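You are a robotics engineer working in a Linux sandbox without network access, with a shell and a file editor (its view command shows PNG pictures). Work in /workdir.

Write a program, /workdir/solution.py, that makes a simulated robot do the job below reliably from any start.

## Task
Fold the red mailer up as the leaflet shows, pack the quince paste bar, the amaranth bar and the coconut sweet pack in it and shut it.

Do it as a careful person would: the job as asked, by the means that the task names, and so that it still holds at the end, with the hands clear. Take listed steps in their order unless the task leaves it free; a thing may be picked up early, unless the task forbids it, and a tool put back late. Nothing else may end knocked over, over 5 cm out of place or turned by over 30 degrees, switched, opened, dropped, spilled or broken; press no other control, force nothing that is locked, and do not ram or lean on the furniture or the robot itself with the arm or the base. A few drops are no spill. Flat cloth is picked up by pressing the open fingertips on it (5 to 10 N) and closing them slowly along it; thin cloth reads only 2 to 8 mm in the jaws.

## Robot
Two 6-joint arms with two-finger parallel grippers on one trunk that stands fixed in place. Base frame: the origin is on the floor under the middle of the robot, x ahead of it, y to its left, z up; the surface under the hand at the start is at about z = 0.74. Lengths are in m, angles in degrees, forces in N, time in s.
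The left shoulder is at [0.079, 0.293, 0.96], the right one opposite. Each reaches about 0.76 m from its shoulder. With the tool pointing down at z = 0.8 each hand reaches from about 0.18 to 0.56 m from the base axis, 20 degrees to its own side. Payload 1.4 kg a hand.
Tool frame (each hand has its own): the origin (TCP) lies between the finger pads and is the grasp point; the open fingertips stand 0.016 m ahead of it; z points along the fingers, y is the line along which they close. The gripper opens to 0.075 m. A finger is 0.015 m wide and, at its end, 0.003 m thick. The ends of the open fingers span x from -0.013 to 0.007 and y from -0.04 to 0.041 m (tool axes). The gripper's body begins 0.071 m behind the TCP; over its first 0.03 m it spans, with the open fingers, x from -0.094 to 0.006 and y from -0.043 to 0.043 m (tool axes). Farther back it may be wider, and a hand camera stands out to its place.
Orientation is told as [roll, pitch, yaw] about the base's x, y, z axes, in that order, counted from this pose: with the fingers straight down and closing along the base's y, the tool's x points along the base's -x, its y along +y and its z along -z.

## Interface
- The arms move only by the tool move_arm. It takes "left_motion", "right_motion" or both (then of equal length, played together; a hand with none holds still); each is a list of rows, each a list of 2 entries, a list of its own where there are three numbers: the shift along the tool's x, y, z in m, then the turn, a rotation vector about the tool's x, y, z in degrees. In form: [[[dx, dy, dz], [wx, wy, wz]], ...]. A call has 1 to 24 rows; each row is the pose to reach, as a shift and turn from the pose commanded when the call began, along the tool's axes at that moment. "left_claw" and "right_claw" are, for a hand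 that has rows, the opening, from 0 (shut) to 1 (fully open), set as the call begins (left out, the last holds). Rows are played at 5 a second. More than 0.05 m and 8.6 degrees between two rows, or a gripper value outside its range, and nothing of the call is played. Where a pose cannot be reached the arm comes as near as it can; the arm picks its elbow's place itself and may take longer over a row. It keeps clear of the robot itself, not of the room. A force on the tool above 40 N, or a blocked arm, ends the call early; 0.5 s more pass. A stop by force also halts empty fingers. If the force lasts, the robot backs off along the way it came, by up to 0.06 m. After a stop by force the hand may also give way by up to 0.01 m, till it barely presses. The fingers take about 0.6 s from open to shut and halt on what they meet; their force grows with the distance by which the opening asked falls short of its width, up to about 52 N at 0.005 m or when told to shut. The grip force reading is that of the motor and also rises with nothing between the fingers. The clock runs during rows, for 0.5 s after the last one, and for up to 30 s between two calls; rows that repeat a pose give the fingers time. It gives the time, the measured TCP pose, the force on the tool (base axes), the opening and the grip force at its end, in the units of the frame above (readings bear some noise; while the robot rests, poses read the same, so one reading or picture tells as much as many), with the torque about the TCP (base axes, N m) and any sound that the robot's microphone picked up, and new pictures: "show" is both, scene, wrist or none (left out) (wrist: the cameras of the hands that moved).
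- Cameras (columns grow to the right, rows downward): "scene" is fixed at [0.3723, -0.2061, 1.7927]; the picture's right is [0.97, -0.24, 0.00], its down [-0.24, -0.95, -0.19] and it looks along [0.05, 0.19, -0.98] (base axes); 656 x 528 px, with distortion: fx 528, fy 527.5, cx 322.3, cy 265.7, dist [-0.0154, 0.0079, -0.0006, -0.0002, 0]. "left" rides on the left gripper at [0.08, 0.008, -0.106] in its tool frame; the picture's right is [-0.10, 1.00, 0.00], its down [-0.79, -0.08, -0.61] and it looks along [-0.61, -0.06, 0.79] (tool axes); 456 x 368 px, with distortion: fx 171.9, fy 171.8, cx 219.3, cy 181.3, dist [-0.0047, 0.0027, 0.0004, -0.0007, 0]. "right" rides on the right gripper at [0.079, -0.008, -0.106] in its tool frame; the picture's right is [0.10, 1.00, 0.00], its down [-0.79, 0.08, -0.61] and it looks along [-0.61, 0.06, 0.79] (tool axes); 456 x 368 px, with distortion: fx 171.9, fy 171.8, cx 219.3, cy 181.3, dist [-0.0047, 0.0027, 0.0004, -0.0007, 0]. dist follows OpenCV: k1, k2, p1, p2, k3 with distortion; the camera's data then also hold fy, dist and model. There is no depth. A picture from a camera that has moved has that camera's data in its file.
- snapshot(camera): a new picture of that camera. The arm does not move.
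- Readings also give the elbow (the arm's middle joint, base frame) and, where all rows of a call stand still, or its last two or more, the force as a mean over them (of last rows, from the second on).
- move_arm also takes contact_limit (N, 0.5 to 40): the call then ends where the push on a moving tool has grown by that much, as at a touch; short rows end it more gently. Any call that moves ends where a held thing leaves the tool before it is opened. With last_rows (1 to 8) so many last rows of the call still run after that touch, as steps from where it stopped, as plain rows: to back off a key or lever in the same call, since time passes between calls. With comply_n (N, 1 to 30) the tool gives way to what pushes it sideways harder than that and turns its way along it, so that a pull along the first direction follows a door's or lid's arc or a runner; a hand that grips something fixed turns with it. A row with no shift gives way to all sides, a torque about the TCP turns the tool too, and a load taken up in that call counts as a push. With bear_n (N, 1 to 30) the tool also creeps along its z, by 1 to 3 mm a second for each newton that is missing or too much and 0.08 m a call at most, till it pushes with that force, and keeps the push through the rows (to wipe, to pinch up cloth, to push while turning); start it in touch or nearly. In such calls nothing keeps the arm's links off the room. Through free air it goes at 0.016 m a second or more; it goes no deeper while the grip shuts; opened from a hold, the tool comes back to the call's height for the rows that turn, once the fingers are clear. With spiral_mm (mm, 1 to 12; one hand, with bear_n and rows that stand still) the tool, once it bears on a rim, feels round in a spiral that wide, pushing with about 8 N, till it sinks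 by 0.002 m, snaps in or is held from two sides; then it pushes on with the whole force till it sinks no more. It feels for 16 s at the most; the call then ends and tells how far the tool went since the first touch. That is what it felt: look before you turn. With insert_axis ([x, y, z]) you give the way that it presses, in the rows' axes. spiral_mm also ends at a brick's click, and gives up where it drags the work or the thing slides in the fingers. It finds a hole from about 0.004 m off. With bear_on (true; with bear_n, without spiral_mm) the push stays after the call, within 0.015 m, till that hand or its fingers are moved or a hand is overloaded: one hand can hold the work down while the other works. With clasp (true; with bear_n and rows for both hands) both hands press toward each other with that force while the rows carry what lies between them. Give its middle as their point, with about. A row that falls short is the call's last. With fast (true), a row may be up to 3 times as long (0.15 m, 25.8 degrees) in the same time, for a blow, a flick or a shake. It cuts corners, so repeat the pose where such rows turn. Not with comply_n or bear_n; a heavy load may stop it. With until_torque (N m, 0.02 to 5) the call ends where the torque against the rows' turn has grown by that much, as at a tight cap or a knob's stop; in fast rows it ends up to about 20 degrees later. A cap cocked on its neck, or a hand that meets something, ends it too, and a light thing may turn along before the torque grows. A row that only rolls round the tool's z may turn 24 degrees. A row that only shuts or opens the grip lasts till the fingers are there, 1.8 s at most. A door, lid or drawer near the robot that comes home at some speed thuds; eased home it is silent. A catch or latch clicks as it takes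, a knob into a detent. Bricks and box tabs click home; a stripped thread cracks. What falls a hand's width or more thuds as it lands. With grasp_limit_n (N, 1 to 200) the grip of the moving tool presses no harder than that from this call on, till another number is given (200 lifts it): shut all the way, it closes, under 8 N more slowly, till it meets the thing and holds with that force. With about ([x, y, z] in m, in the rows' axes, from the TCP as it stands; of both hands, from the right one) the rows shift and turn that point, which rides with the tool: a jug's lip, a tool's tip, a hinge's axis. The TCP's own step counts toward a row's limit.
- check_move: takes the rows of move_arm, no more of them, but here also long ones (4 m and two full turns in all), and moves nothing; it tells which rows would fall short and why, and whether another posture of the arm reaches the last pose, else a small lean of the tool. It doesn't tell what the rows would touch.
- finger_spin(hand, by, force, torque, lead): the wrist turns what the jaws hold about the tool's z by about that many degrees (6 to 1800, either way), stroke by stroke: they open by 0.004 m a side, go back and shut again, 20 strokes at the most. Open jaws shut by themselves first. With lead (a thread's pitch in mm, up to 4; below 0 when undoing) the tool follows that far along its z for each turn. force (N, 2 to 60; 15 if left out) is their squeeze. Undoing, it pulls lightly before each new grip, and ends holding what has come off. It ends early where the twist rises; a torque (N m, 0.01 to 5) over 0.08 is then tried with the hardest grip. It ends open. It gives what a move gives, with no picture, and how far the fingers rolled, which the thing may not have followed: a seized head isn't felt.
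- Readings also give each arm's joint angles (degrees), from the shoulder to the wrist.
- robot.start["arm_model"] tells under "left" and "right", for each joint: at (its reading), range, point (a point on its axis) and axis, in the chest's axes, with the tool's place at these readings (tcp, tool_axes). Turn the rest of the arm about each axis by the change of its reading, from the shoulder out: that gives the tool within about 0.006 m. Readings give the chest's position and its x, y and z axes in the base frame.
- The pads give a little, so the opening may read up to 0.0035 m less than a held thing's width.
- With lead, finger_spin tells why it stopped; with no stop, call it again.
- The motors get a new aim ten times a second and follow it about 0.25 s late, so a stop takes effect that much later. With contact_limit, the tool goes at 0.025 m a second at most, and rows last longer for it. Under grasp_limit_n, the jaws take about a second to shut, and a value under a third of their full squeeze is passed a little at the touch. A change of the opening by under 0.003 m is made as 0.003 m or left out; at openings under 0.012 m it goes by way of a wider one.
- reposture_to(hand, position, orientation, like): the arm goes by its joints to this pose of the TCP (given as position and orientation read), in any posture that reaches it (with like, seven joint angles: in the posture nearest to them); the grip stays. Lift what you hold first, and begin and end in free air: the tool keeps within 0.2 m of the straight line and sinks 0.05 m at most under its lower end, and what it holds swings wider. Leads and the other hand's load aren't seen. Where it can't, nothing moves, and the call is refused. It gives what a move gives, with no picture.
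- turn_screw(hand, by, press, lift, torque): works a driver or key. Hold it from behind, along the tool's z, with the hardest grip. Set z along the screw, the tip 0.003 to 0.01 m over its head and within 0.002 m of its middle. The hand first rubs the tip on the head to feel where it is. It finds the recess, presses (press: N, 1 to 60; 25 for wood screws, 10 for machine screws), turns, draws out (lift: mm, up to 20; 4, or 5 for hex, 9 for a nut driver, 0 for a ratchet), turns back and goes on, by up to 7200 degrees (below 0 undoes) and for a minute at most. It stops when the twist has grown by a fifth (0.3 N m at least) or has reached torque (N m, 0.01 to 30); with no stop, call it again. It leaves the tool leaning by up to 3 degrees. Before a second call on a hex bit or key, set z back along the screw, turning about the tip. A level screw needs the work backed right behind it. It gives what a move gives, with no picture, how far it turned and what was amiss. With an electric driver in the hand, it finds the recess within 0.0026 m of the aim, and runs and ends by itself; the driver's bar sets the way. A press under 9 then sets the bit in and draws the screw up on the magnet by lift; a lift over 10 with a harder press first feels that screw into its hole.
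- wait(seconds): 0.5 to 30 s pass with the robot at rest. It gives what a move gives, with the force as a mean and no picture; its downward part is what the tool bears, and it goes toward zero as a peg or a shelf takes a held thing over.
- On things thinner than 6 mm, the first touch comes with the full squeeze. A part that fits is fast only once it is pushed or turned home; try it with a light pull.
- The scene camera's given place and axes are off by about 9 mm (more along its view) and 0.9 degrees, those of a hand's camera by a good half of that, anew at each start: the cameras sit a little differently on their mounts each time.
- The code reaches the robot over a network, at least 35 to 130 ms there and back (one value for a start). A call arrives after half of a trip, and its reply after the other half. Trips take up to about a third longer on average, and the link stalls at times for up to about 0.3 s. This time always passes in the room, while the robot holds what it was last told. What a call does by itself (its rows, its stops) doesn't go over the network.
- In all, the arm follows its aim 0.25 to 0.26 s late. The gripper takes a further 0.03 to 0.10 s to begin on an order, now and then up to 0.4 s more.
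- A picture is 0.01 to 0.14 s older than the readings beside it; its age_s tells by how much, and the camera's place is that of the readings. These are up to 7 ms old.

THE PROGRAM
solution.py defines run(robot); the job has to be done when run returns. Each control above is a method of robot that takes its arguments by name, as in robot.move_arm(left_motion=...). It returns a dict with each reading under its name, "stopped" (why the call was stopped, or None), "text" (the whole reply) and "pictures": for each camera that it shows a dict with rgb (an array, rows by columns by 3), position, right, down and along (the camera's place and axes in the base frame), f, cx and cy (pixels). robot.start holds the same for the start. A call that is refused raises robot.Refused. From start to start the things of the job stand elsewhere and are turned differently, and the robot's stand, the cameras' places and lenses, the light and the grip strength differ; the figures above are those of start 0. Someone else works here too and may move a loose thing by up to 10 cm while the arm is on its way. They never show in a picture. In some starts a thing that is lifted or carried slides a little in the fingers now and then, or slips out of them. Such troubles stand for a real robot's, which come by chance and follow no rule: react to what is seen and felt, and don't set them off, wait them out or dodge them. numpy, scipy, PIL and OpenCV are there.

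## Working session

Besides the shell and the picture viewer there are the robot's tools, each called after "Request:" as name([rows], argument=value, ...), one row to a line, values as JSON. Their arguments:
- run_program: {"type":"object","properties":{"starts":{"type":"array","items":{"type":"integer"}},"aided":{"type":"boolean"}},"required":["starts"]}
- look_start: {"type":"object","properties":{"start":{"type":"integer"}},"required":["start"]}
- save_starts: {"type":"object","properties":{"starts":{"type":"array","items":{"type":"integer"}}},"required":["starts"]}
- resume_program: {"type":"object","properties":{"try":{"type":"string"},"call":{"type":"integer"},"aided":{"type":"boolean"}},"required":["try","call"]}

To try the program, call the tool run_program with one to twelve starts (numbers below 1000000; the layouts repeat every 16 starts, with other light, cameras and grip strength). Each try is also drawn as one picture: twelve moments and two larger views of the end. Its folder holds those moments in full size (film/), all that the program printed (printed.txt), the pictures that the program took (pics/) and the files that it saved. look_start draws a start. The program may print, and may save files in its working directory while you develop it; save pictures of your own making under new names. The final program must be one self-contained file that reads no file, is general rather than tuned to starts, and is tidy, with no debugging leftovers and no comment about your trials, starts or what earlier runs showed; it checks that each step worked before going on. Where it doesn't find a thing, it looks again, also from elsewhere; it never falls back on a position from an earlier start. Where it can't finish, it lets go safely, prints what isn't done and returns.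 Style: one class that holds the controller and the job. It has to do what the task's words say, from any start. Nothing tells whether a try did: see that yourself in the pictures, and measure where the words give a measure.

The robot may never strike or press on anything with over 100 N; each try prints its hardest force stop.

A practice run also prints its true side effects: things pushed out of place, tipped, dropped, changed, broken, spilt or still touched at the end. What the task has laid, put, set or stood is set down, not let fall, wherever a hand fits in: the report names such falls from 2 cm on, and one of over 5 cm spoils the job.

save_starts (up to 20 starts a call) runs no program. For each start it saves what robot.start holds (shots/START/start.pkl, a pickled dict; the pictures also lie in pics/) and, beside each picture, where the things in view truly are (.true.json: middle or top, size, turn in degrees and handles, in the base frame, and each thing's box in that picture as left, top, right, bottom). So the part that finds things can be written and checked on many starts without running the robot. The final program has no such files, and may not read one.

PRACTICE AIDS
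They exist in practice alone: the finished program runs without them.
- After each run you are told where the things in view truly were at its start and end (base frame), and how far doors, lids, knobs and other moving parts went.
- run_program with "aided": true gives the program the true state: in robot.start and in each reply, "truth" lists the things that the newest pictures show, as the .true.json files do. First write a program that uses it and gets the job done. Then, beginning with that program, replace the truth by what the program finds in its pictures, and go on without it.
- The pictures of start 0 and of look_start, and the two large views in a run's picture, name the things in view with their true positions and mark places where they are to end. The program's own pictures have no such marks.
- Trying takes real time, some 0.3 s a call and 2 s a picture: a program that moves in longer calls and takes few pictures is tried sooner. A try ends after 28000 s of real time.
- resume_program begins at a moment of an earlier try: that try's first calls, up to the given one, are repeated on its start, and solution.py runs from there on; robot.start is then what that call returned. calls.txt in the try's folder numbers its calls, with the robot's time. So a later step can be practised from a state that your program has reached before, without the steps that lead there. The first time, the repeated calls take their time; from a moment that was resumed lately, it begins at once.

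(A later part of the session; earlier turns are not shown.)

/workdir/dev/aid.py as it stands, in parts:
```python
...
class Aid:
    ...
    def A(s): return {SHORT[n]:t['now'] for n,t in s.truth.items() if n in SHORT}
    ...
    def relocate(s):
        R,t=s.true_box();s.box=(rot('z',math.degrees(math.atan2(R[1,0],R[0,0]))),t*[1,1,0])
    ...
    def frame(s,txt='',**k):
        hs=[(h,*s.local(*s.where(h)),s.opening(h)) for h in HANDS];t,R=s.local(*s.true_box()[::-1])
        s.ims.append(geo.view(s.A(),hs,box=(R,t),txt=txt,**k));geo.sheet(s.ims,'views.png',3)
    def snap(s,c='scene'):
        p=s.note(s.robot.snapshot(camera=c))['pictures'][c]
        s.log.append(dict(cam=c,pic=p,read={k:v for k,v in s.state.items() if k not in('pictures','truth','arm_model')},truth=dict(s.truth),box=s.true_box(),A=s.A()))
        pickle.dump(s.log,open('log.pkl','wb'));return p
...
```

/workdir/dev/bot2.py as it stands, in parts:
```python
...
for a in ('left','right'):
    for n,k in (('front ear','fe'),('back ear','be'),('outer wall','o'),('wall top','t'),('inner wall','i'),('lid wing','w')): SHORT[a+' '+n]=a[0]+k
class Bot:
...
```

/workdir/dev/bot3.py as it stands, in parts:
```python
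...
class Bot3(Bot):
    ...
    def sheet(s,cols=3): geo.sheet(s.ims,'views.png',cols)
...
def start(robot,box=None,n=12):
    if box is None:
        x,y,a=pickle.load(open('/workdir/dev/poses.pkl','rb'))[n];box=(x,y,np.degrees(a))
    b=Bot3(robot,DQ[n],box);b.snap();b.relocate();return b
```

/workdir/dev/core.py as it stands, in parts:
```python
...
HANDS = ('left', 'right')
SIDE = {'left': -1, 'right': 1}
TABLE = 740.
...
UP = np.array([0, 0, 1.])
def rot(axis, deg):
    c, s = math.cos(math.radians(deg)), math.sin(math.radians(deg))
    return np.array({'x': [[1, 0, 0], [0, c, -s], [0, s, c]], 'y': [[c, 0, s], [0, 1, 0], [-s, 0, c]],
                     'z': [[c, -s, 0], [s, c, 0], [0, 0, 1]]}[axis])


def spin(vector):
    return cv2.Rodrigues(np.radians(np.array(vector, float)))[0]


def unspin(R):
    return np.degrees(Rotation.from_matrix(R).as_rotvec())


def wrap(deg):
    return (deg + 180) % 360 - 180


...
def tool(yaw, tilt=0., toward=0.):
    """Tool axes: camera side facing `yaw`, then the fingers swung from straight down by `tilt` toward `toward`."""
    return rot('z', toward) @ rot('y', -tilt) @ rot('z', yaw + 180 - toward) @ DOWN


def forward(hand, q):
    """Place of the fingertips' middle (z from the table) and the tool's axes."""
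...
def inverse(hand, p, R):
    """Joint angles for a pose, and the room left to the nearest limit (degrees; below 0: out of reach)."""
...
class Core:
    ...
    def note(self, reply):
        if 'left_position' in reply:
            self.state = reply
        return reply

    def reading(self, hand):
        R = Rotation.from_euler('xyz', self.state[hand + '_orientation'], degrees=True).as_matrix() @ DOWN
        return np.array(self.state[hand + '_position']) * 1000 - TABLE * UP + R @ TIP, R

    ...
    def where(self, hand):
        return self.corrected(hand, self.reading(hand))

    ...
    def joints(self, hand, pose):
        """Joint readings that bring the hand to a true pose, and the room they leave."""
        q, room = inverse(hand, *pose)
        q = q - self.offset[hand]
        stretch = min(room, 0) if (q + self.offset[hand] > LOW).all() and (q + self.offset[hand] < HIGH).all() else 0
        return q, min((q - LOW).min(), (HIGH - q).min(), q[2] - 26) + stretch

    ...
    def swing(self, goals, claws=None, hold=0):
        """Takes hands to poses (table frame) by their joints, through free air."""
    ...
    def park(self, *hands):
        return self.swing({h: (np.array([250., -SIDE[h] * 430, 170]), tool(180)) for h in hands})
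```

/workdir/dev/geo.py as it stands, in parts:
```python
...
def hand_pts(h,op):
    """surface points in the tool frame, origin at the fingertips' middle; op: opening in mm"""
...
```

View /tmp/v.png

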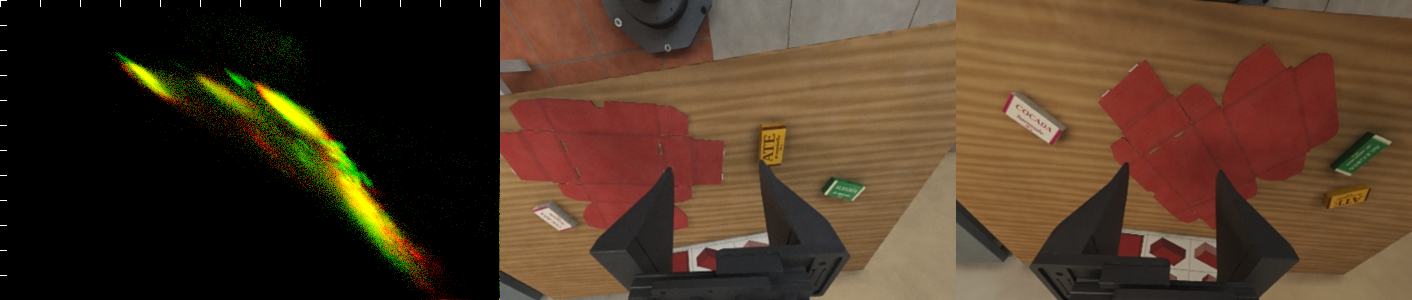

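```bash
cd /workdir; cat > dev/sight.py <<'E'
from core import *
from scipy.optimize import least_squares

CARD = 3.


def both_sides(half):
    return half + [(-u, v) for u, v in half[::-1] if u]


def make_panels():
    """The blank, in mm: u to the right, v toward the lid. name: (parent, point on the crease, its axis, outline)."""
    panels = {
        'base': (None, None, None, both_sides([(98.2, -59), (98.2, 59)])),
        'front': ('base', (0, -59), (-1, 0), both_sides([(0, -107.5), (5, -108.7), (9, -112), (10.3, -117), (94.8, -117), (94.8, -59)])),
        'back': ('base', (0, 59), (1, 0), both_sides([(94.8, 59), (94.8, 116.9)])),
        'lid': ('back', (0, 116.9), (1, 0), both_sides([(87, 116.9), (87, 231.6)])),
        'tuck': ('lid', (0, 231.6), (1, 0), both_sides([(83.5, 231.6), (83.5, 264.5), (82, 272), (77.6, 278.6), (71, 283), (63.5, 284.5)]))}
    ear = [(94.8, 62.5), (146, 62.5), (150, 67), (150, 99.5), (125, 113.5), (94.8, 115.3)]
    for hand, s in SIDE.items():
        for name, parent, outline in (
                ('front ear', 'front', [(u, -v) for u, v in ear[:1] + ear[:0:-1]]),
                ('back ear', 'back', ear),
                ('outer', 'base', [(98.2, -60.5), (156.3, -60.5), (156.3, 60.5), (98.2, 60.5)]),
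                ('top', hand + ' outer', [(156.3, -57), (163, -57), (163, 57), (156.3, 57)]),
                ('inner', hand + ' top', [(163, -56.7), (219.5, -53.5), (219.5, 53.5), (163, 56.7)]),
                ('wing', 'lid', [(87, 120), (97, 122), (110, 131), (122, 145), (132, 159), (137, 172), (137, 208), (87, 225)])):
            panels[f'{hand} {name}'] = (parent, (s * outline[0][0], 0), (0, -s), [(s * u, v) for u, v in outline][::s])
    return panels


PANELS = make_panels()
NAMES = list(PANELS)


def panel_frames(angles, box):
    """Where each panel's flat coordinates (u, v, 0 in the middle of the card) lie in the table frame."""
    frames = {'base': (box[0], box[1] + box[0] @ UP * CARD / 2)}
    for name, (parent, point, axis, _) in list(PANELS.items())[1:]:
        R, c, (Rp, tp) = spin(angles.get(name, 0.) * np.array([*axis, 0.])), np.array([*point, 0.]), frames[parent]
        frames[name] = (Rp @ R, tp + Rp @ (c - R @ c))
    return frames


def survey_blank():
    """A map of the panels (two cells a mm), points along their edges, and which creases carry which panel."""
    chart, rims = np.full((840, 920), -1, np.int8), []
    for k, (_, _, _, outline) in enumerate(PANELS.values()):
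        O = np.array(outline, float)
        chart[cv2.fillPoly(np.zeros(chart.shape, np.uint8), [np.int32((O + (230, 125)) * 2)], 1) > 0] = k
        for a, b in zip(O, np.roll(O, -1, 0)):
            length = np.linalg.norm(b - a)
            n, along = max(1, int(length / 6)), (b - a) / length
            rims += [(k, *(a + along * (1.5 + (i + .5) / n * (length - 3))), 0, *along, 0) for i in range(n) if length > 7]
    rims = np.array(rims)
    beyond = np.int32((rims[:, 1:3] + rims[:, [5, 4]] * (1, -1) + (230, 125)) * 2)
    carries = np.eye(len(NAMES), dtype=bool)
    for k, name in enumerate(NAMES[1:], 1):
        carries[:, k] |= carries[:, NAMES.index(PANELS[name][0])]
    return chart, rims[:, 0].astype(int), rims[:, 1:4], rims[:, 4:], chart[beyond[:, 1], beyond[:, 0]] < 0, carries


CHART, RIM_PANEL, RIM_POINT, RIM_ALONG, RIM_CUT, CARRIES = survey_blank()


def project(view, points):
    X = (points - view['t']) @ view['R']
    z = np.maximum(X[..., 2], 5.)
    x, y = X[..., 0] / z, X[..., 1] / z
    k1, k2, p1, p2, _ = view['dist']
    r2 = np.minimum(x * x + y * y, 4)
    gain = 1 + k1 * r2 + k2 * r2 * r2
    return np.stack([view['f'] * (x * gain + 2 * p1 * x * y + p2 * (r2 + 2 * x * x)) + view['cx'],
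                     view['fy'] * (y * gain + p1 * (r2 + 2 * y * y) + 2 * p2 * x * y) + view['cy']], -1)


def sample(image, pixels):
    pixels = np.clip(pixels, -99, 9999).astype(np.float32)
    return cv2.remap(image, pixels[..., 0], pixels[..., 1], cv2.INTER_LINEAR)


def is_card(rgb):
    r, g, b = np.moveaxis(rgb, -1, 0)
    return (g < .5 * r) & (g - b < .2 * (r - b)) & (r > 25)


def is_wood(rgb):
    r, g, b = np.moveaxis(rgb, -1, 0)
    return (g > .57 * r) & (g < .88 * r) & (g - b > .16 * r) & (b > .22 * r) & (r > 25)


def unit(vectors):
    return vectors / (np.linalg.norm(vectors, axis=-1, keepdims=True) + 1e-9)


def make_view(picture, R, t):
    image = cv2.GaussianBlur(picture['rgb'].astype(np.float32), (0, 0), .6)
    view = {key: picture[key] for key in ('f', 'fy', 'cx', 'cy', 'dist')}
    return dict(view, image=image, R=R, t=t, vote=is_card(image).astype(np.float32) - is_wood(image))


def told_pose(picture):
    U, _, V = np.linalg.svd(np.array([picture['right'], picture['down'], picture['along']]).T)
    return U @ V, np.array(picture['position']) * 1000 - TABLE * UP


def first_hit(frames, eye, points):
    """The first panel on the sight line through each point (-1: none), and how far along it lies (1: at the point)."""
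    which, depth = np.full(len(points), -1), np.full(len(points), np.inf)
    for k, (R, t) in enumerate(frames.values()):
        o, d = (eye - t) @ R, (points - eye) @ R
        s = -o[2] / (d[:, 2] + 1e-9)
        cell = np.clip((o[:2] + d[:, :2] * s[:, None] + (230, 125)) * 2, 0, (919, 839)).astype(int)
        hit = (CHART[cell[:, 1], cell[:, 0]] == k) & (s > 0) & (s < depth)
        which[hit], depth[hit] = k, s[hit]
    return which, depth


def match_edges(view, frames, reach):
    """Seeks the mailer's edges within `reach` pixels of where the model has them.
    Gives the points, their panels, the directions searched and the offsets found (nan: no such edge there)."""
    Rs, ts = (np.array(x)[RIM_PANEL] for x in zip(*frames.values()))
    P, along = np.einsum('nij,nj->ni', Rs, RIM_POINT) + ts, np.einsum('nij,nj->ni', Rs, RIM_ALONG)
    ray = P - view['t']
    far = np.linalg.norm(ray, axis=1)
    out = unit(np.cross(ray, along))
    out *= np.sign((out * np.cross(along, Rs[:, :, 2])).sum(1))[:, None]
    rim = P + Rs[:, :, 2] * np.sign((out * Rs[:, :, 2]).sum(1))[:, None] * CARD / 2
    aside = out * (1 + 2.5 * far / view['f'])[:, None]
    inner, inner_depth = first_hit(frames, view['t'], P - aside)
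    outer, outer_depth = first_hit(frames, view['t'], rim + aside)
    seen = (inner >= 0) & ((1 - inner_depth) * far < 6) & (ray @ view['R'][:, 2] > .45 * far) & (far > 60)
    skyline = outer < 0
    seen &= skyline | (RIM_CUT & (inner == RIM_PANEL) & ((outer_depth - 1) * far > 12))
    P, along, out, skyline, panel = np.where(skyline[:, None], rim, P)[seen], along[seen], out[seen], skyline[seen], RIM_PANEL[seen]
    if not len(P):
        return P, panel, P[:, :2], P[:, 0], skyline
    at = project(view, P)
    normal = unit(project(view, P + along) - at)[:, ::-1] * (1, -1)
    normal *= np.sign((normal * (project(view, P + out) - at)).sum(1))[:, None]
    steps = np.arange(-reach - 3, reach + 3.1, .5)
    rgb = sample(view['image'], at[:, None] + normal[:, None] * steps[:, None])
    card, wood, i = is_card(rgb), is_wood(rgb), np.arange(6, len(steps) - 6)
    tint = rgb[..., 1] - .53 * rgb[..., 0]
    crossing = (tint[:, i] < 0) & (tint[:, i + 1] >= 0) & card[:, i - 5] & wood[:, i + 4] & wood[:, i + 6]
    change = np.abs(np.diff(np.log(rgb[..., :2] + 8), axis=1)).sum(2)
    change = cv2.GaussianBlur(change, (9, 1), 2)
    ridge = (change[:, i] > .035) & (change[:, i] >= change[:, i - 1]) & (change[:, i] > change[:, i + 1]) & card[:, i - 6] & card[:, i + 6]
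    offsets = steps[i] + np.where(skyline[:, None], .5 * tint[:, i] / (tint[:, i] - tint[:, i + 1] - 1e-6), .25)
    cost = np.where(np.where(skyline[:, None], crossing, ridge), np.abs(offsets), np.inf)
    best = cost.argmin(1)
    offset = np.where(np.isfinite(cost.min(1)), offsets[np.arange(len(P)), best], np.nan)
    clear = (card | wood)[:, len(steps) // 2 + np.array([-6, 6])].all(1) | np.isfinite(offset)
    return P[clear], panel[clear], normal[clear], offset[clear], skyline[clear]


def pixel_rates(view, P, normal):
    """How the points' pictures move along the normals, per mm of their own movement."""
    at = project(view, P)
    return np.stack([((project(view, P + d * .1) - at) * normal).sum(1) * 10 for d in np.eye(3)], 1)


def twist_rates(rates, P, centre):
    return np.hstack([rates, np.radians(np.cross(P - centre, rates))])


def fit_model(views, angles, box, box_slack, angle_slack, view_slack, reaches=(12, 9, 6, 4, 3, 2.5, 2.5)):
    """Fits the box's pose, the creases named in angle_slack and the cameras' poses to the pictures.
    A slack is how far (mm, degrees) a figure is likely to be off. The views are moved in place."""
    angles, creases = dict(angles), list(angle_slack)
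    slack = np.maximum(np.concatenate([box_slack, [angle_slack[c] for c in creases], *view_slack]), 1e-3)
    total, first_view = np.zeros(len(slack)), 6 + len(creases)
    for reach in reaches:
        frames = panel_frames(angles, box)
        H, g, found = np.diag(slack ** -2.), -total / slack ** 2, []
        for n, view in enumerate(views):
            P, panel, normal, offset, skyline = match_edges(view, frames, reach)
            found.append(np.c_[panel, np.abs(offset) < 1.5])
            good = np.isfinite(offset)
            P, panel, offset, rates = P[good], panel[good], offset[good], pixel_rates(view, P[good], normal[good])
            J = np.zeros((len(P), len(slack)))
            J[:, :6] = twist_rates(rates, P, box[1])
            J[:, first_view + 6 * n:first_view + 6 * n + 6] = -twist_rates(rates, P, view['t'])
            for k, name in enumerate(creases, 6):
                (R, t), (_, point, axis, _) = frames[name], PANELS[name]
                J[:, k] = CARRIES[NAMES.index(name), panel] * (twist_rates(rates, P, R @ [*point, 0] + t)[:, 3:] @ R @ [*axis, 0])
            weight = np.where(skyline[good], 1., .3) / (1 + (offset / max(.7, reach / 4)) ** 2)
            H += J.T @ (J * weight[:, None])
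            g += J.T @ (weight * offset)
        step = np.linalg.solve(H, g)
        total += step
        box = (spin(step[3:6]) @ box[0], box[1] + step[:3])
        for name, change in zip(creases, step[6:]):
            angles[name] = angles.get(name, 0.) + change
        for view, change in zip(views, step[first_view:].reshape(-1, 6)):
            view['R'], view['t'] = spin(change[3:]) @ view['R'], view['t'] + change[:3]
    return {'angles': angles, 'box': box, 'found': np.vstack(found), 'spread': np.linalg.inv(H)}


def silhouette(view, frames, scale=.5):
    mask = np.zeros(np.int32(np.array(view['vote'].shape) * scale), np.uint8)
    for name, (R, t) in frames.items():
        corners = np.array(PANELS[name][3]) @ R.T[:2] + t
        if ((corners - view['t']) @ view['R'][:, 2]).min() > 10:
            cv2.fillPoly(mask, [np.int32(np.clip((project(view, corners) + .5) * scale - .5, -3e3, 3e3) * 16)], 1, shift=4)
    return mask


def overlap(view, frames):
    """Card pixels less table pixels within the model's outline."""
    mask = silhouette(view, frames)
    if 'small' not in view:
        view['small'] = cv2.resize(view['vote'], mask.shape[::-1], interpolation=cv2.INTER_AREA)
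    return view['small'][mask > 0].sum()


def top_view(view, image, height=0., cell=4.):
    """The picture laid on a level plane: rows along x from 0, columns along y from -700."""
    x, y = np.meshgrid(np.arange(0, 900, cell), np.arange(-700, 700, cell), indexing='ij')
    points = np.stack([x, y, np.full(x.shape, height)], -1)
    return sample(image, np.where(((points - view['t']) @ view['R'][:, 2] > 5)[..., None], project(view, points), -99))


def find_blank(views):
    """The flat blank's pose, by laying its outline on the pictures every way; and the share of it that is seen."""
    votes, best = np.clip(sum(top_view(v, v['vote']) for v in views), -1, 1), (-np.inf,)
    votes = np.pad(votes, 75)
    for yaw in range(0, 360, 4):
        stamp = np.zeros((151, 151), np.uint8)
        for _, _, _, outline in PANELS.values():
            cv2.fillPoly(stamp, [np.int32((np.array(outline) @ rot('z', yaw)[:2, :2].T / 4 + 75)[:, ::-1] * 16)], 1, shift=4)
        stamp = 2. * stamp - cv2.dilate(stamp, np.ones((9, 9)))
        _, score, _, (j, i) = cv2.minMaxLoc(cv2.matchTemplate(votes, np.float32(stamp), cv2.TM_CCORR))
        if score > best[0]:
            best = score, (rot('z', yaw), np.array([4. * i, 4. * j - 700, 0])), score / np.abs(stamp).sum()
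    return best[1:]


def aim_view(view, frames):
    """Turns a camera, whose direction may be some degrees off, till the model covers the card in its picture."""
    for step in (6, 3, 3, 1.5):
        turns = [view['R'] @ spin(step * (np.array(k) - (2, 2, 1))) for k in np.ndindex(5, 5, 3)]
        overlap(view, frames)
        view['R'] = max(turns, key=lambda R: overlap(dict(view, R=R), frames))
E
cat >> dev/aid.py <<'E'
from sight import *
LONGN={'F':'front','B':'back','L':'lid','T':'tuck'}
for h in HANDS:
    for k,n in (('fe','front ear'),('be','back ear'),('o','outer'),('t','top'),('i','inner'),('w','wing')): LONGN[h[0]+k]=h+' '+n
def longA(A): return {LONGN[k]:a for k,a in A.items()}
def draw(view,frames,sc=2,reach=3):
    im=cv2.resize(np.clip(view['image']*1.3,0,255).astype(np.uint8)[...,::-1],None,fx=sc,fy=sc,interpolation=cv2.INTER_CUBIC)
    P,panel,n,off,sky=match_edges(view,frames,reach)
    for a,o,k in zip(project(view,P),off,sky): cv2.circle(im,tuple(np.clip((a+.5)*sc-.5,-9e3,9e3).round().astype(int)),1,((0,255,0) if k else (255,255,0)) if abs(o)<1.5 else (255,0,255),-1)
    return im
E
cat > /tmp/t.py <<'E'
import sys,pickle,json,time;sys.path.insert(0,'/workdir/dev')
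from aid import *
P=pickle.load(open('dev/poses.pkl','rb'));ims=[]
for s in range(16):
    st=pickle.load(open(f'shots/{s}/start.pkl','rb'));t0=time.time()
    p=st['pictures']['scene'];v=make_view(p,*told_pose(p));box,share=find_blank([v])
    f=fit_model([v],{},box,[30,30,0,0,0,10],{},[[5,5,9,.5,.5,.5]]);box=f['box']
    o=f"{s} share {share:.2f} err {box[1][:2]-np.array(P[s][:2])*1000} {wrap(np.degrees(np.arctan2(box[0][1,0],box[0][0,0])-P[s][2])):.1f} n {f['found'][:,1].sum()}/{len(f['found'])} {time.time()-t0:.1f}s"
    fr=panel_frames({},box)
    for h in HANDS:
        t0=time.time();p=st['pictures'][h];w=make_view(p,*told_pose(p));aim_view(w,fr)
        f=fit_model([w],{},box,[0]*6,{},[[25,25,25,5,5,5]],(20,15,12,9,6,4,3,2.5));o+=f" | {f['found'][:,1].sum()}/{len(f['found'])} {unspin(w['R']@told_pose(p)[0].T)} {time.time()-t0:.1f}s"
        if s in (3,9): ims.append(draw(w,fr,1.5))
    print(o)
geo.sheet(ims,'/tmp/v.png',2)
E
python3 /tmp/t.py
```

```text
0 share 0.69 err [4.5 4.1] -0.2 n 182/188 0.2s | 86/93 [ 2.3  0.6 -0.5] 0.2s | 111/116 [-3.5  1.7 -1.9] 0.2s
1 share 0.79 err [-8.  -3.7] 0.5 n 177/196 0.1s | 138/149 [4.7 1.1 2.4] 0.2s | 142/144 [-1.1  3.3 -0.7] 0.2s
2 share 0.86 err [6.8 8.1] 0.0 n 175/180 0.1s | 45/50 [ 0.4 -0.2  1.1] 0.2s | 121/123 [-1.1  2.3 -2.2] 0.2s
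3 share 0.82 err [ 3.4 -4.9] 0.1 n 215/218 0.1s | 129/135 [-0.4 -2.8 -0.9] 0.2s | 87/93 [-0.4 -1.5  5.5] 0.2s
4 share 0.87 err [1.2 3. ] 0.3 n 222/226 0.1s | 106/112 [ 1.6 -3.4  0.6] 0.2s | 96/103 [ 0.7 -0.5 -2.5] 0.2s
5 share 0.75 err [-16.5  -3.5] -0.1 n 108/110 0.1s | 92/93 [ 1.5 -3.5 -3.1] 0.2s | 99/100 [ 2.6 -1.   0.4] 0.2s
6 share 0.60 err [ 5.6 10.2] 1.0 n 200/202 0.1s | 127/134 [3.7 5.  3.9] 0.2s | 136/145 [-0.6 -1.5 -1. ] 0.2s
7 share 0.65 err [-10.3  -6.3] 1.1 n 103/104 0.1s | 121/126 [-1.5  1.2  3.7] 0.2s | 125/131 [-3.6 -0.2  0.5] 0.2s
8 share 0.53 err [ 5.7 -0.3] 0.4 n 118/132 0.1s | 128/131 [ 0.1 -1.7  3.8] 0.2s | 135/143 [-3.1  1.  -0.3] 0.2s
9 share 0.78 err [11.2 -0.3] -0.5 n 214/218 0.1s | 120/128 [-0.5 -4.2  1.7] 0.2s | 87/96 [ 1.3 -0.7 -0.3] 0.2s
10 share 0.85 err [ -1.4 -10.2] 0.3 n 206/220 0.1s | 116/122 [-0.9  0.2 -1.9] 0.2s | 117/123 [-1.1  3.2  2.1] 0.2s
11 share 0.67 err [-5.8 12.5] -0.2 n 184/187 0.1s | 114/120 [ 2.8  2.1 -2. ] 0.2s | 111/117 [ 0.2 -0.4 -1.6] 0.2s
12 share 0.67 err [6.5 9.8] 1.2 n 162/162 0.1s | 126/130 [-0.  -4.7 -2.5] 0.2s | 137/146 [-2.8  0.8  4.3] 0.2s
13 share 0.71 err [-13.6   1. ] 0.5 n 167/170 0.1s | 131/132 [2.3 0.8 1.3] 0.2s | 126/128 [0.4 1.5 2.1] 0.2s
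14 share 0.64 err [-20.3  14.1] -0.3 n 145/151 0.1s | 128/131 [ 1.6  4.1 -1.3] 0.2s | 133/136 [-1.9  2.  -1.3] 0.2s
15 share 0.64 err [-9.3 16.1] 0.0 n 152/153 0.1s | 132/137 [ 0.8  0.5 -0.4] 0.2s | 117/119 [-0.1  1.6 -1.9] 0.2s
```

```bash
cd /workdir; cat > solution.py <<'E'
import sys,time
sys.path.insert(0,'/workdir/dev')
from aid import *
class D(Aid,Core): pass
def run(robot):
    b=D(robot);b.park('left','right');b.snap();b.relocate();fr=panel_frames({},b.box)
    rng=np.random.default_rng(1);O=OUT=np.array([f[0]@p+f[1] for f,p in zip([list(fr.values())[k] for k in RIM_PANEL[RIM_CUT]],RIM_POINT[RIM_CUT])])
    for h in HANDS:
        L=[]
        while len(L)<26:
            p=np.array([rng.uniform(260,480),-SIDE[h]*rng.uniform(-60,280),rng.uniform(85,190)]);R=tool(rng.uniform(0,360),rng.uniform(0,55),rng.uniform(0,360))
            q,room=b.joints(h,(p,R))
            if room<10 or (geo.hand_pts(h,75)[0]@R.T+p)[:,2].min()<75 or (geo.hand_pts(h,75)[0]@R.T+p)[:,0].min()<190 or (geo.hand_pts(h,75)[0]@R.T+p)[:,0].max()>560: continue
            X=(O-p-R@[80,0,-122])@R@np.array([[0,1,0],[-.79,0,-.61],[-.61,0,.79]]).T
            if ((X[:,2]>0)&(abs(X[:,0])<1.25*X[:,2])&(X[:,1]>-X[:,2])&(X[:,1]<.1*X[:,2])).mean()>.42: L.append((p,R,q))
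        q=inverse(h,*b.sent[h])[0]
        while L:
            p,R,q=L.pop(int(np.argmin([abs(x[2]-q).max() for x in L])))
            b.swing({h:(p,R)},hold=2);b.snap(h)
        b.park(h)
E
```

```text
(no output)
```

Request:
run_program(starts=[12,2,19], aided=true)

```text
start 12: the program ran to its end; ended at 104 s after 108 calls; force stops 0; side effects: none; picture: runs/018_start12/film.png
truly, at the start (base frame, m): red mailer middle [0.386, 0.015, 0.741], turned -84.0 degrees; quince paste bar middle [0.333, 0.281, 0.75], turned -149.0 degrees; red mailer inside top [0.39, 0.016, 0.743], turned -84.0 degrees; amaranth bar middle [0.581, 0.278, 0.749], turned 22.0 degrees; coconut sweet pack middle [0.531, -0.208, 0.749], turned -17.0 degrees; red mailer right front ear middle [0.314, -0.115, 0.741], turned to -0.0 degrees (shut 90.0, open 0.0); red mailer right outer wall middle [0.401, -0.112, 0.741], turned to -0.0 degrees (shut 90.0, open 0.0); red mailer right wall top middle [0.404, -0.144, 0.741], turned to 0.0 degrees (shut 90.0, open 0.0); red mailer right inner wall middle [0.408, -0.175, 0.741], turned to 0.0 degrees (shut 90.0, open 0.0); red mailer front wall middle [0.299, 0.005, 0.741], turned to 0.0 degrees (shut 90.0, open 0.0); red mailer right back ear middle [0.486, -0.096, 0.741], turned to 0.0 degrees (shut 90.0, open 0.0); red mailer left front ear middle [0.287, 0.126, 0.741], turned to -0.0 degrees (shut 90.0, open 0.0); red mailer left inner wall middle [0.365, 0.206, 0.741], turned to 0.0 degrees (shut 90.0, open 0.0); red mailer left wall top middle [0.369, 0.174, 0.741], turned to 0.0 degrees (shut 90.0, open 0.0); red mailer left outer wall middle [0.372, 0.142, 0.741], turned to -0.0 degrees (shut 90.0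, open 0.0); red mailer back wall middle [0.474, 0.025, 0.741], turned to -0.0 degrees (shut 90.0, open 0.0)
truly, at the end (base frame, m): red mailer middle [0.386, 0.015, 0.741], turned -84.0 degrees; quince paste bar middle [0.333, 0.281, 0.75], turned -149.0 degrees; red mailer inside top [0.39, 0.016, 0.743], turned -84.0 degrees; amaranth bar middle [0.581, 0.278, 0.749], turned 22.0 degrees; coconut sweet pack middle [0.531, -0.208, 0.749], turned -17.0 degrees; red mailer left inner wall middle [0.365, 0.206, 0.741], turned to 0.0 degrees (shut 90.0, open 0.0); red mailer left wall top middle [0.369, 0.174, 0.741], turned to 0.0 degrees (shut 90.0, open 0.0); red mailer right inner wall middle [0.408, -0.175, 0.741], turned to 0.0 degrees (shut 90.0, open 0.0); red mailer left front ear middle [0.287, 0.126, 0.741], turned to -0.0 degrees (shut 90.0, open 0.0); red mailer right front ear middle [0.314, -0.115, 0.741], turned to -0.0 degrees (shut 90.0, open 0.0); red mailer right wall top middle [0.404, -0.144, 0.741], turned to 0.0 degrees (shut 90.0, open 0.0); red mailer left outer wall middle [0.372, 0.142, 0.741], turned to -0.0 degrees (shut 90.0, open 0.0); red mailer right outer wall middle [0.401, -0.112, 0.741], turned to -0.0 degrees (shut 90.0, open 0.0); red mailer left back ear middle [0.459, 0.145, 0.741], turned to 0.0 degrees (shut 90.0, open 0.0); red mailer right back ear middle [0.486, -0.096, 0.741], turned to 0.0 degrees (shut 90.0, open 0.0)
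truly, parts that move: red mailer right front ear turns from 90 (shut) to 0 (open) degrees: -0 at the start, -0 to -0 on the way, -0 at the end; red mailer right outer wall turns from 90 (shut) to 0 (open) degrees: -0 at the start, -0 to -0 on the way, -0 at the end; red mailer right wall top turns from 90 (shut) to 0 (open) degrees: 0 at the start, 0 to 0 on the way, 0 at the end; red mailer right inner wall turns from 90 (shut) to 0 (open) degrees: 0 at the start, 0 to 0 on the way, 0 at the end; red mailer front wall turns from 90 (shut) to 0 (open) degrees: 0 at the start, 0 to 0 on the way, 0 at the end; red mailer right back ear turns from 90 (shut) to 0 (open) degrees: 0 at the start, 0 to 0 on the way, 0 at the end; red mailer left front ear turns from 90 (shut) to 0 (open) degrees: -0 at the start, -0 to -0 on the way, -0 at the end; red mailer left inner wall turns from 90 (shut) to 0 (open) degrees: 0 at the start, 0 to 0 on the way, 0 at the end

start 2: the program ran to its end; ended at 104 s after 108 calls; force stops 0; side effects: none; picture: runs/018_start2/film.png
truly, at the start (base frame, m): red mailer middle [0.446, -0.118, 0.741], turned -89.0 degrees; quince paste bar middle [0.678, 0.136, 0.75], turned -60.0 degrees; red mailer inside top [0.45, -0.118, 0.743], turned -89.0 degrees; amaranth bar middle [0.52, 0.244, 0.749], turned 161.0 degrees; coconut sweet pack middle [0.603, -0.348, 0.749], turned -165.0 degrees; red mailer front wall middle [0.358, -0.119, 0.741], turned to 0.0 degrees (shut 90.0, open 0.0); red mailer right front ear middle [0.361, -0.24, 0.741], turned to -0.0 degrees (shut 90.0, open 0.0); red mailer right outer wall middle [0.447, -0.246, 0.741], turned to -0.0 degrees (shut 90.0, open 0.0); red mailer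 right wall top middle [0.448, -0.278, 0.741], turned to 0.0 degrees (shut 90.0, open 0.0); red mailer left front ear middle [0.358, 0.002, 0.741], turned to -0.0 degrees (shut 90.0, open 0.0); red mailer right inner wall middle [0.448, -0.31, 0.741], turned to 0.0 degrees (shut 90.0, open 0.0); red mailer left outer wall middle [0.445, 0.009, 0.741], turned to -0.0 degrees (shut 90.0, open 0.0); red mailer back wall middle [0.534, -0.117, 0.741], turned to -0.0 degrees (shut 90.0, open 0.0); red mailer right back ear middle [0.534, -0.238, 0.741], turned to 0.0 degrees (shut 90.0, open 0.0); red mailer left wall top middle [0.444, 0.041, 0.741], turned to 0.0 degrees (shut 90.0, open 0.0); red mailer left inner wall middle [0.444, 0.073, 0.741], turned to 0.0 degrees (shut 90.0, open 0.0)
truly, at the end (base frame, m): red mailer middle [0.446, -0.118, 0.741], turned -89.0 degrees; quince paste bar middle [0.678, 0.136, 0.75], turned -60.0 degrees; red mailer inside top [0.45, -0.118, 0.743], turned -89.0 degrees; amaranth bar middle [0.52, 0.244, 0.749], turned 161.0 degrees; coconut sweet pack middle [0.603, -0.348, 0.749], turned -165.0 degrees; red mailer right front ear middle [0.361, -0.24, 0.741], turned to -0.0 degrees (shut 90.0, open 0.0); red mailer right inner wall middle [0.448, -0.31, 0.741], turned to 0.0 degrees (shut 90.0, open 0.0); red mailer right wall top middle [0.448, -0.278, 0.741], turned to 0.0 degrees (shut 90.0, open 0.0); red mailer right outer wall middle [0.447, -0.246, 0.741], turned to -0.0 degrees (shut 90.0, open 0.0); red mailer front wall middle [0.358, -0.119, 0.741], turned to 0.0 degrees (shut 90.0, open 0.0); red mailer right back ear middle [0.534, -0.238, 0.741], turned to 0.0 degrees (shut 90.0, open 0.0); red mailer left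 inner wall middle [0.444, 0.073, 0.741], turned to 0.0 degrees (shut 90.0, open 0.0)
truly, parts that move: red mailer front wall turns from 90 (shut) to 0 (open) degrees: 0 at the start, 0 to 0 on the way, 0 at the end; red mailer right front ear turns from 90 (shut) to 0 (open) degrees: -0 at the start, -0 to -0 on the way, -0 at the end; red mailer right outer wall turns from 90 (shut) to 0 (open) degrees: -0 at the start, -0 to -0 on the way, -0 at the end; red mailer right wall top turns from 90 (shut) to 0 (open) degrees: 0 at the start, 0 to 0 on the way, 0 at the end; red mailer left front ear turns from 90 (shut) to 0 (open) degrees: -0 at the start, -0 to -0 on the way, -0 at the end; red mailer right inner wall turns from 90 (shut) to 0 (open) degrees: 0 at the start, 0 to 0 on the way, 0 at the end; red mailer left outer wall turns from 90 (shut) to 0 (open) degrees: -0 at the start, -0 to -0 on the way, -0 at the end; red mailer back wall turns from 90 (shut) to 0 (open) degrees: -0 at the start, -0 to -0 on the way, -0 at the end

start 19: the program ran to its end; ended at 106 s after 108 calls; force stops 0; side effects: none; picture: runs/018_start19/film.png
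truly, at the start (base frame, m): red mailer middle [0.475, -0.072, 0.741], turned -54.0 degrees; quince paste bar middle [0.386, 0.192, 0.75], turned -78.0 degrees; red mailer inside top [0.479, -0.069, 0.743], turned -54.0 degrees; amaranth bar middle [0.504, 0.41, 0.749], turned -97.0 degrees; coconut sweet pack middle [0.448, -0.377, 0.749], turned -29.0 degrees; red mailer left inner wall middle [0.362, 0.082, 0.741], turned to 0.0 degrees (shut 90.0, open 0.0); red mailer left front ear middle [0.334, -0.026, 0.741], turned to -0.0 degrees (shut 90.0, open 0.0); red mailer front wall middle [0.405, -0.124, 0.741], turned to 0.0 degrees (shut 90.0, open 0.0); red mailer left wall top middle [0.381, 0.057, 0.741], turned to 0.0 degrees (shut 90.0, open 0.0); red mailer left outer wall middle [0.4, 0.031, 0.741], turned to -0.0 degrees (shut 90.0, open 0.0); red mailer left back ear middle [0.473, 0.077, 0.741], turned to 0.0 degrees (shut 90.0, open 0.0); red mailer right front ear middle [0.478, -0.221, 0.741], turned to -0.0 degrees (shut 90.0, open 0.0); red mailer right outer wall middle [0.551, -0.174, 0.741], turned to -0.0 degrees (shut 90.0, open 0.0); red mailer left lid wing middle [0.552, 0.12, 0.741], turned to 0.0 degrees (shut 90.0, open 0.0); red mailer back wall middle [0.546, -0.019, 0.741], turned to -0.0 degrees (shut 90.0, open 0.0); red mailer right wall top middle [0.57, -0.2, 0.741], turned to 0.0 degrees (shut 90.0, open 0.0)
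truly, at the end (base frame, m): red mailer middle [0.475, -0.072, 0.741], turned -54.0 degrees; quince paste bar middle [0.386, 0.192, 0.75], turned -78.0 degrees; red mailer inside top [0.479, -0.069, 0.743], turned -54.0 degrees; amaranth bar middle [0.504, 0.41, 0.749], turned -97.0 degrees; coconut sweet pack middle [0.448, -0.377, 0.749], turned -29.0 degrees; red mailer right front ear middle [0.478, -0.221, 0.741], turned to -0.0 degrees (shut 90.0, open 0.0); red mailer front wall middle [0.405, -0.124, 0.741], turned to 0.0 degrees (shut 90.0, open 0.0); red mailer left inner wall middle [0.362, 0.082, 0.741], turned to 0.0 degrees (shut 90.0, open 0.0); red mailer right wall top middle [0.57, -0.2, 0.741], turned to 0.0 degrees (shut 90.0, open 0.0); red mailer right outer wall middle [0.551, -0.174, 0.741], turned to -0.0 degrees (shut 90.0, open 0.0); red mailer right inner wall middle [0.589, -0.226, 0.741], turned to 0.0 degrees (shut 90.0, open 0.0); red mailer left wall top middle [0.381, 0.057, 0.741], turned to 0.0 degrees (shut 90.0, open 0.0)
truly, parts that move: red mailer left inner wall turns from 90 (shut) to 0 (open) degrees: 0 at the start, 0 to 0 on the way, 0 at the end; red mailer left front ear turns from 90 (shut) to 0 (open) degrees: -0 at the start, -0 to -0 on the way, -0 at the end; red mailer front wall turns from 90 (shut) to 0 (open) degrees: 0 at the start, 0 to 0 on the way, 0 at the end; red mailer left wall top turns from 90 (shut) to 0 (open) degrees: 0 at the start, 0 to 0 on the way, 0 at the end; red mailer left outer wall turns from 90 (shut) to 0 (open) degrees: -0 at the start, -0 to -0 on the way, -0 at the end; red mailer left back ear turns from 90 (shut) to 0 (open) degrees: 0 at the start, 0 to 0 on the way, 0 at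 the end; red mailer right front ear turns from 90 (shut) to 0 (open) degrees: -0 at the start, -0 to -0 on the way, -0 at the end; red mailer right outer wall turns from 90 (shut) to 0 (open) degrees: -0 at the start, -0 to -0 on the way, -0 at the end
```

```bash
ls /workdir/runs | tail -4
```

```text
017_start12
018_start12
018_start19
018_start2
```

```bash
cd /workdir; cat > /tmp/cal.py <<'E'
import sys,pickle,json,time,os;sys.path.insert(0,'/workdir/dev')
from aid import *
np.set_printoptions(precision=2)
def load(run):
    L=pickle.load(open(f'runs/{run}/log.pkl','rb'));R,t=L[0]['box'];box=(rot('z',math.degrees(math.atan2(R[1,0],R[0,0]))),t*[1,1,0]);fr=panel_frames({},box);D={h:[] for h in HANDS}
    for l in L[1:]:
        h=l['cam'];p=l['pic'];Rt,tt=told_pose(p);w=make_view(p,Rt,tt);aim_view(w,fr)
        fit_model([w],{},box,[0]*6,{},[[25,25,25,5,5,5]],(20,15,12,9,6,4,3,2.5))
        f=fit_model([w],{},box,[0]*6,{},[[25,25,25,5,5,5]],(3,2.5,2.5))
        c=Core.__new__(Core);c.state=l['read'];pr,Rr=c.reading(h)
        D[h].append(dict(q=inverse(h,pr,Rr)[0],R=w['R'],t=w['t'],S=f['spread'][6:,6:],mR=Rr.T@Rt,mt=Rr.T@(tt-pr),n=f['found'][:,1].sum(),N=len(f['found']),ja=np.array(l['read'][h+'_joint angles'])[[0,1,3,4,5,6]]))
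    return D
if not os.path.exists('/tmp/cal.pkl'): pickle.dump({r:load('018_start'+r) for r in ('12','2','19')},open('/tmp/cal.pkl','wb'))
ALL=pickle.load(open('/tmp/cal.pkl','rb'))
def jac(h,q):
    p,R=forward(h,q);J=[]
    for d in np.eye(6)*.01:
        p2,R2=forward(h,q+d);J.append(np.r_[p2-p,unspin(R2@R.T)]*100)
    return np.array(J).T
def torque(h,q):
    def U(q):
        p,R=forward(h,q);c=p+R@[-44,0,-130];W=p-R@[44,0,182.3]
        e=264*np.cos(np.radians(q[1]));f=e+(rot('y',q[1]+q[2]-90)@[245,0,60])[2]
        return (.9*c[2]+.5*W[2]+.5*f+.9*(e+f)/2+.5*e+1.2*e/2)*9.81e-3
    return np.array([(U(q-d)-U(q))/np.radians(.01) for d in np.eye(6)*.01])
def model(h,d,x,mode):
    q=d['q']+x[:6]
    if 'g' in mode: q=q+x[12:18]*d['tq']
    if 's' in mode: q=q+x[18:24]*np.tanh(d['tq']/.15)
    if 'k' in mode: q=q+x[24:30]*(d['q']-[30,40,80,45,90,0])/57
    if 'b' in mode: q=q+x[30:36]*d['dir']
    p,R=forward(h,q);return R@spin(x[9:12])@d['mR'],p+R@(d['mt']+x[6:9]),p,R
def fit(h,D,mode,play=.3):
    def res(x):
        o=[x/np.r_[[4]*6,[4]*3,[.5]*3,[1]*24]]
        for d in D:
            R,t,_,_=model(h,d,x,mode);o.append(d['W']@np.r_[d['t']-t,unspin(d['R']@R.T)])
        return np.concatenate(o)
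    return least_squares(res,np.zeros(36),loss='soft_l1').x
if __name__=='__main__':
  for r,DD in ALL.items():
    for h,D in DD.items():
        for i,d in enumerate(D):
            d['tq']=torque(h,d['q']);d['dir']=np.sign(d['q']-D[i-1]['q']) if i else np.zeros(6);J=jac(h,d['q']);p,R=forward(h,d['q']);arm=R@d['mt'];J[:3]+=np.cross(np.radians(J[3:].T),arm).T
            d['W']=np.linalg.inv(np.linalg.cholesky(d['S']*.5+J@J.T*.2**2+np.diag([.3]*3+[.01]*3)))
        print(r,h,'min n',min(d['n'] for d in D),'frac',min(d['n']/d['N'] for d in D).round(2),'sig',np.median([np.sqrt(np.diag(d['S']))*.5 for d in D],0))
        for mode in ('','g','gs','gk','gb','gskb'):
            x=fit(h,D,mode);E=[]
            for d in D:
                R,t,p,Rp=model(h,d,x,mode);dR=d['R']@R.T;g=p*[1,1,0];E.append(np.r_[d['t']+dR@(p-t)-p,unspin(dR)])
            print(f'  {mode:5}',np.std(E,0),x[:12] if mode in('','g') else '',*[x[12+6*i:18+6*i] for i,m in enumerate('gskb') if m==mode[-1:] ])
E
python3 /tmp/cal.py
```

```text
12 left min n 32 frac 0.9 sig [1.06 1.21 0.89 0.23 0.25 0.08]
        [2.6  4.41 2.75 0.87 0.67 0.32] [ 2.18 -2.37  3.85 -6.3   1.67 -1.78 -6.51 -1.09  0.57  0.02 -0.3   0.06]
  g     [2.29 4.56 1.61 0.89 0.74 0.32] [ 2.21 -4.73  4.24 -5.95  1.76 -1.76 -6.83 -0.85  2.47  0.05 -0.32  0.05] [-0.    0.23 -0.09  0.11 -0.06  0.  ]
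  gs    [2.38 4.54 1.6  0.89 0.73 0.32]  [ 0.   -0.19  0.19  0.22 -0.1   0.  ]
  gk    [2.71 3.46 1.59 0.85 0.73 0.31]  [ 1.16  0.87  1.02 -0.    0.24 -0.03]
  gb    [2.4  3.99 1.87 0.92 0.72 0.34]  [ 0.23  0.18  0.2   0.09 -0.15 -0.08]
  gskb  [2.79 3.29 1.78 0.88 0.69 0.35]  [-0.05  0.12  0.1   0.06 -0.23 -0.16]
12 right min n 15 frac 0.9 sig [0.86 1.11 0.92 0.22 0.2  0.06]
        [2.   2.41 2.35 0.32 0.54 0.19] [ 0.23  2.37 -3.41  4.03  1.85 -2.59  2.18  1.03  4.3  -0.25 -0.41 -0.08]
  g     [1.67 2.45 1.19 0.31 0.54 0.18] [ 0.21  3.53 -2.92  3.96  1.79 -2.61  2.35  1.08  4.43 -0.22 -0.41 -0.08] [ 0.   -0.11 -0.1   0.36  0.42  0.  ]
  gs    [1.88 2.37 1.51 0.32 0.47 0.18]  [ 0.    0.16 -0.08  0.66  0.11  0.  ]
  gk    [1.54 1.66 1.14 0.3  0.52 0.32]  [-0.78 -0.87  0.45  0.52 -0.25  0.11]
  gb    [1.61 2.45 1.19 0.27 0.55 0.18]  [-0.02 -0.01  0.02 -0.05 -0.14  0.04]
  gskb  [1.53 1.65 1.32 0.28 0.47 0.29]  [ 0.01 -0.01  0.04 -0.02 -0.08  0.02]
2 left min n 31 frac 0.83 sig [1.12 1.46 1.4  0.34 0.23 0.12]
        [1.75 2.22 4.22 0.64 0.69 0.22] [ 0.22  0.    0.33 -0.33  1.05  0.16 -5.73  4.26  1.98 -0.07  0.42 -0.1 ]
  g     [1.69 2.23 4.14 0.62 0.68 0.22] [ 0.23 -0.86 -0.23 -0.22  1.08  0.17 -5.81  4.42  2.97 -0.05  0.4  -0.11] [0.   0.08 0.08 0.37 0.31 0.  ]
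  gs    [1.63 2.24 4.11 0.63 0.68 0.22]  [ 0.   -0.05  0.01  0.19  0.07  0.  ]
  gk    [1.69 2.21 4.09 0.63 0.68 0.21]  [ 0.11 -0.15  0.32  0.38 -0.08  0.04]
  gb    [1.71 2.2  4.18 0.62 0.67 0.21]  [ 0.03 -0.04 -0.    0.01  0.03 -0.02]
  gskb  [1.67 2.22 4.12 0.64 0.67 0.21]  [ 0.01 -0.04 -0.04 -0.03  0.03 -0.03]
2 right min n 21 frac 0.87 sig [0.95 1.3  0.74 0.25 0.24 0.07]
        [1.43 2.08 1.79 0.35 0.46 0.24] [-0.6   1.24 -1.4   2.27 -0.32  1.29  2.86 -2.75  2.96  0.14  0.35  0.11]
  g     [1.07 2.12 1.58 0.36 0.43 0.24] [-0.61  1.47 -2.23  2.2  -0.31  1.29  2.85 -2.72  3.2   0.1   0.37  0.11] [-0.   -0.03  0.14  0.46 -0.58  0.  ]
  gs    [1.09 2.03 1.61 0.37 0.41 0.23]  [-0.    0.08 -0.11  0.26 -0.14  0.  ]
  gk    [1.   1.86 1.5  0.37 0.43 0.27]  [-0.35  0.17  0.23 -0.02  0.22 -0.11]
  gb    [1.1  2.11 1.58 0.37 0.43 0.24]  [-0.   -0.   -0.01 -0.03 -0.02  0.08]
  gskb  [0.95 1.64 1.49 0.37 0.43 0.27]  [ 0.03 -0.01 -0.03  0.07 -0.02  0.12]
19 left min n 39 frac 0.89 sig [1.08 1.44 1.42 0.33 0.22 0.09]
        [1.93 4.49 3.27 0.85 0.73 0.28] [ 0.95 -2.02  2.83 -4.32  0.4  -0.22 -4.09 -4.51  1.33 -0.    0.27  0.11]
  g     [1.55 4.59 2.39 1.01 0.73 0.27] [ 0.97 -4.07  2.25 -4.08  0.36 -0.19 -4.25 -4.02  2.98  0.02  0.37  0.1 ] [ 0.    0.18  0.12 -0.27  1.51  0.  ]
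  gs    [1.56 4.62 2.38 1.01 0.73 0.27]  [-0.   -0.18  0.13  0.2   0.11  0.  ]
  gk    [1.78 3.89 2.36 1.02 0.7  0.29]  [ 0.81  0.24  0.33  0.18 -0.48 -0.11]
  gb    [1.65 4.12 2.39 1.04 0.72 0.26]  [ 0.16 -0.07 -0.06  0.08 -0.12 -0.08]
  gskb  [1.81 3.69 2.36 1.03 0.7  0.3 ]  [ 0.08 -0.09 -0.13  0.09 -0.09 -0.01]
19 right min n 3 frac 0.14 sig [1.19 1.22 1.24 0.22 0.26 0.09]
        [7.66 2.3  3.07 1.79 1.43 3.18] [  0.73  -0.92   1.33  -1.63   0.7   -4.79 -12.4    1.23  -3.88   0.13  -0.38  -0.09]
  g     [7.68 2.34 2.92 1.81 1.42 3.17] [  0.69  -1.67   1.43  -1.5    0.66  -4.81 -12.32   1.36  -2.67   0.13  -0.36  -0.1 ] [-0.    0.06 -0.04  0.42  0.61  0.  ]
  gs    [7.67 2.33 2.9  1.81 1.43 3.17]  [ 0.   -0.1   0.08 -0.04  0.26  0.  ]
  gk    [7.66 2.5  2.87 1.82 1.41 3.16]  [ 0.44  0.45  0.46 -0.02 -0.22 -0.05]
  gb    [7.58 2.42 2.94 1.81 1.43 3.15]  [ 0.06 -0.08  0.02 -0.01 -0.06  0.01]
  gskb  [7.71 2.53 2.91 1.8  1.39 3.16]  [ 0.   -0.1  -0.02 -0.01 -0.06  0.04]
```

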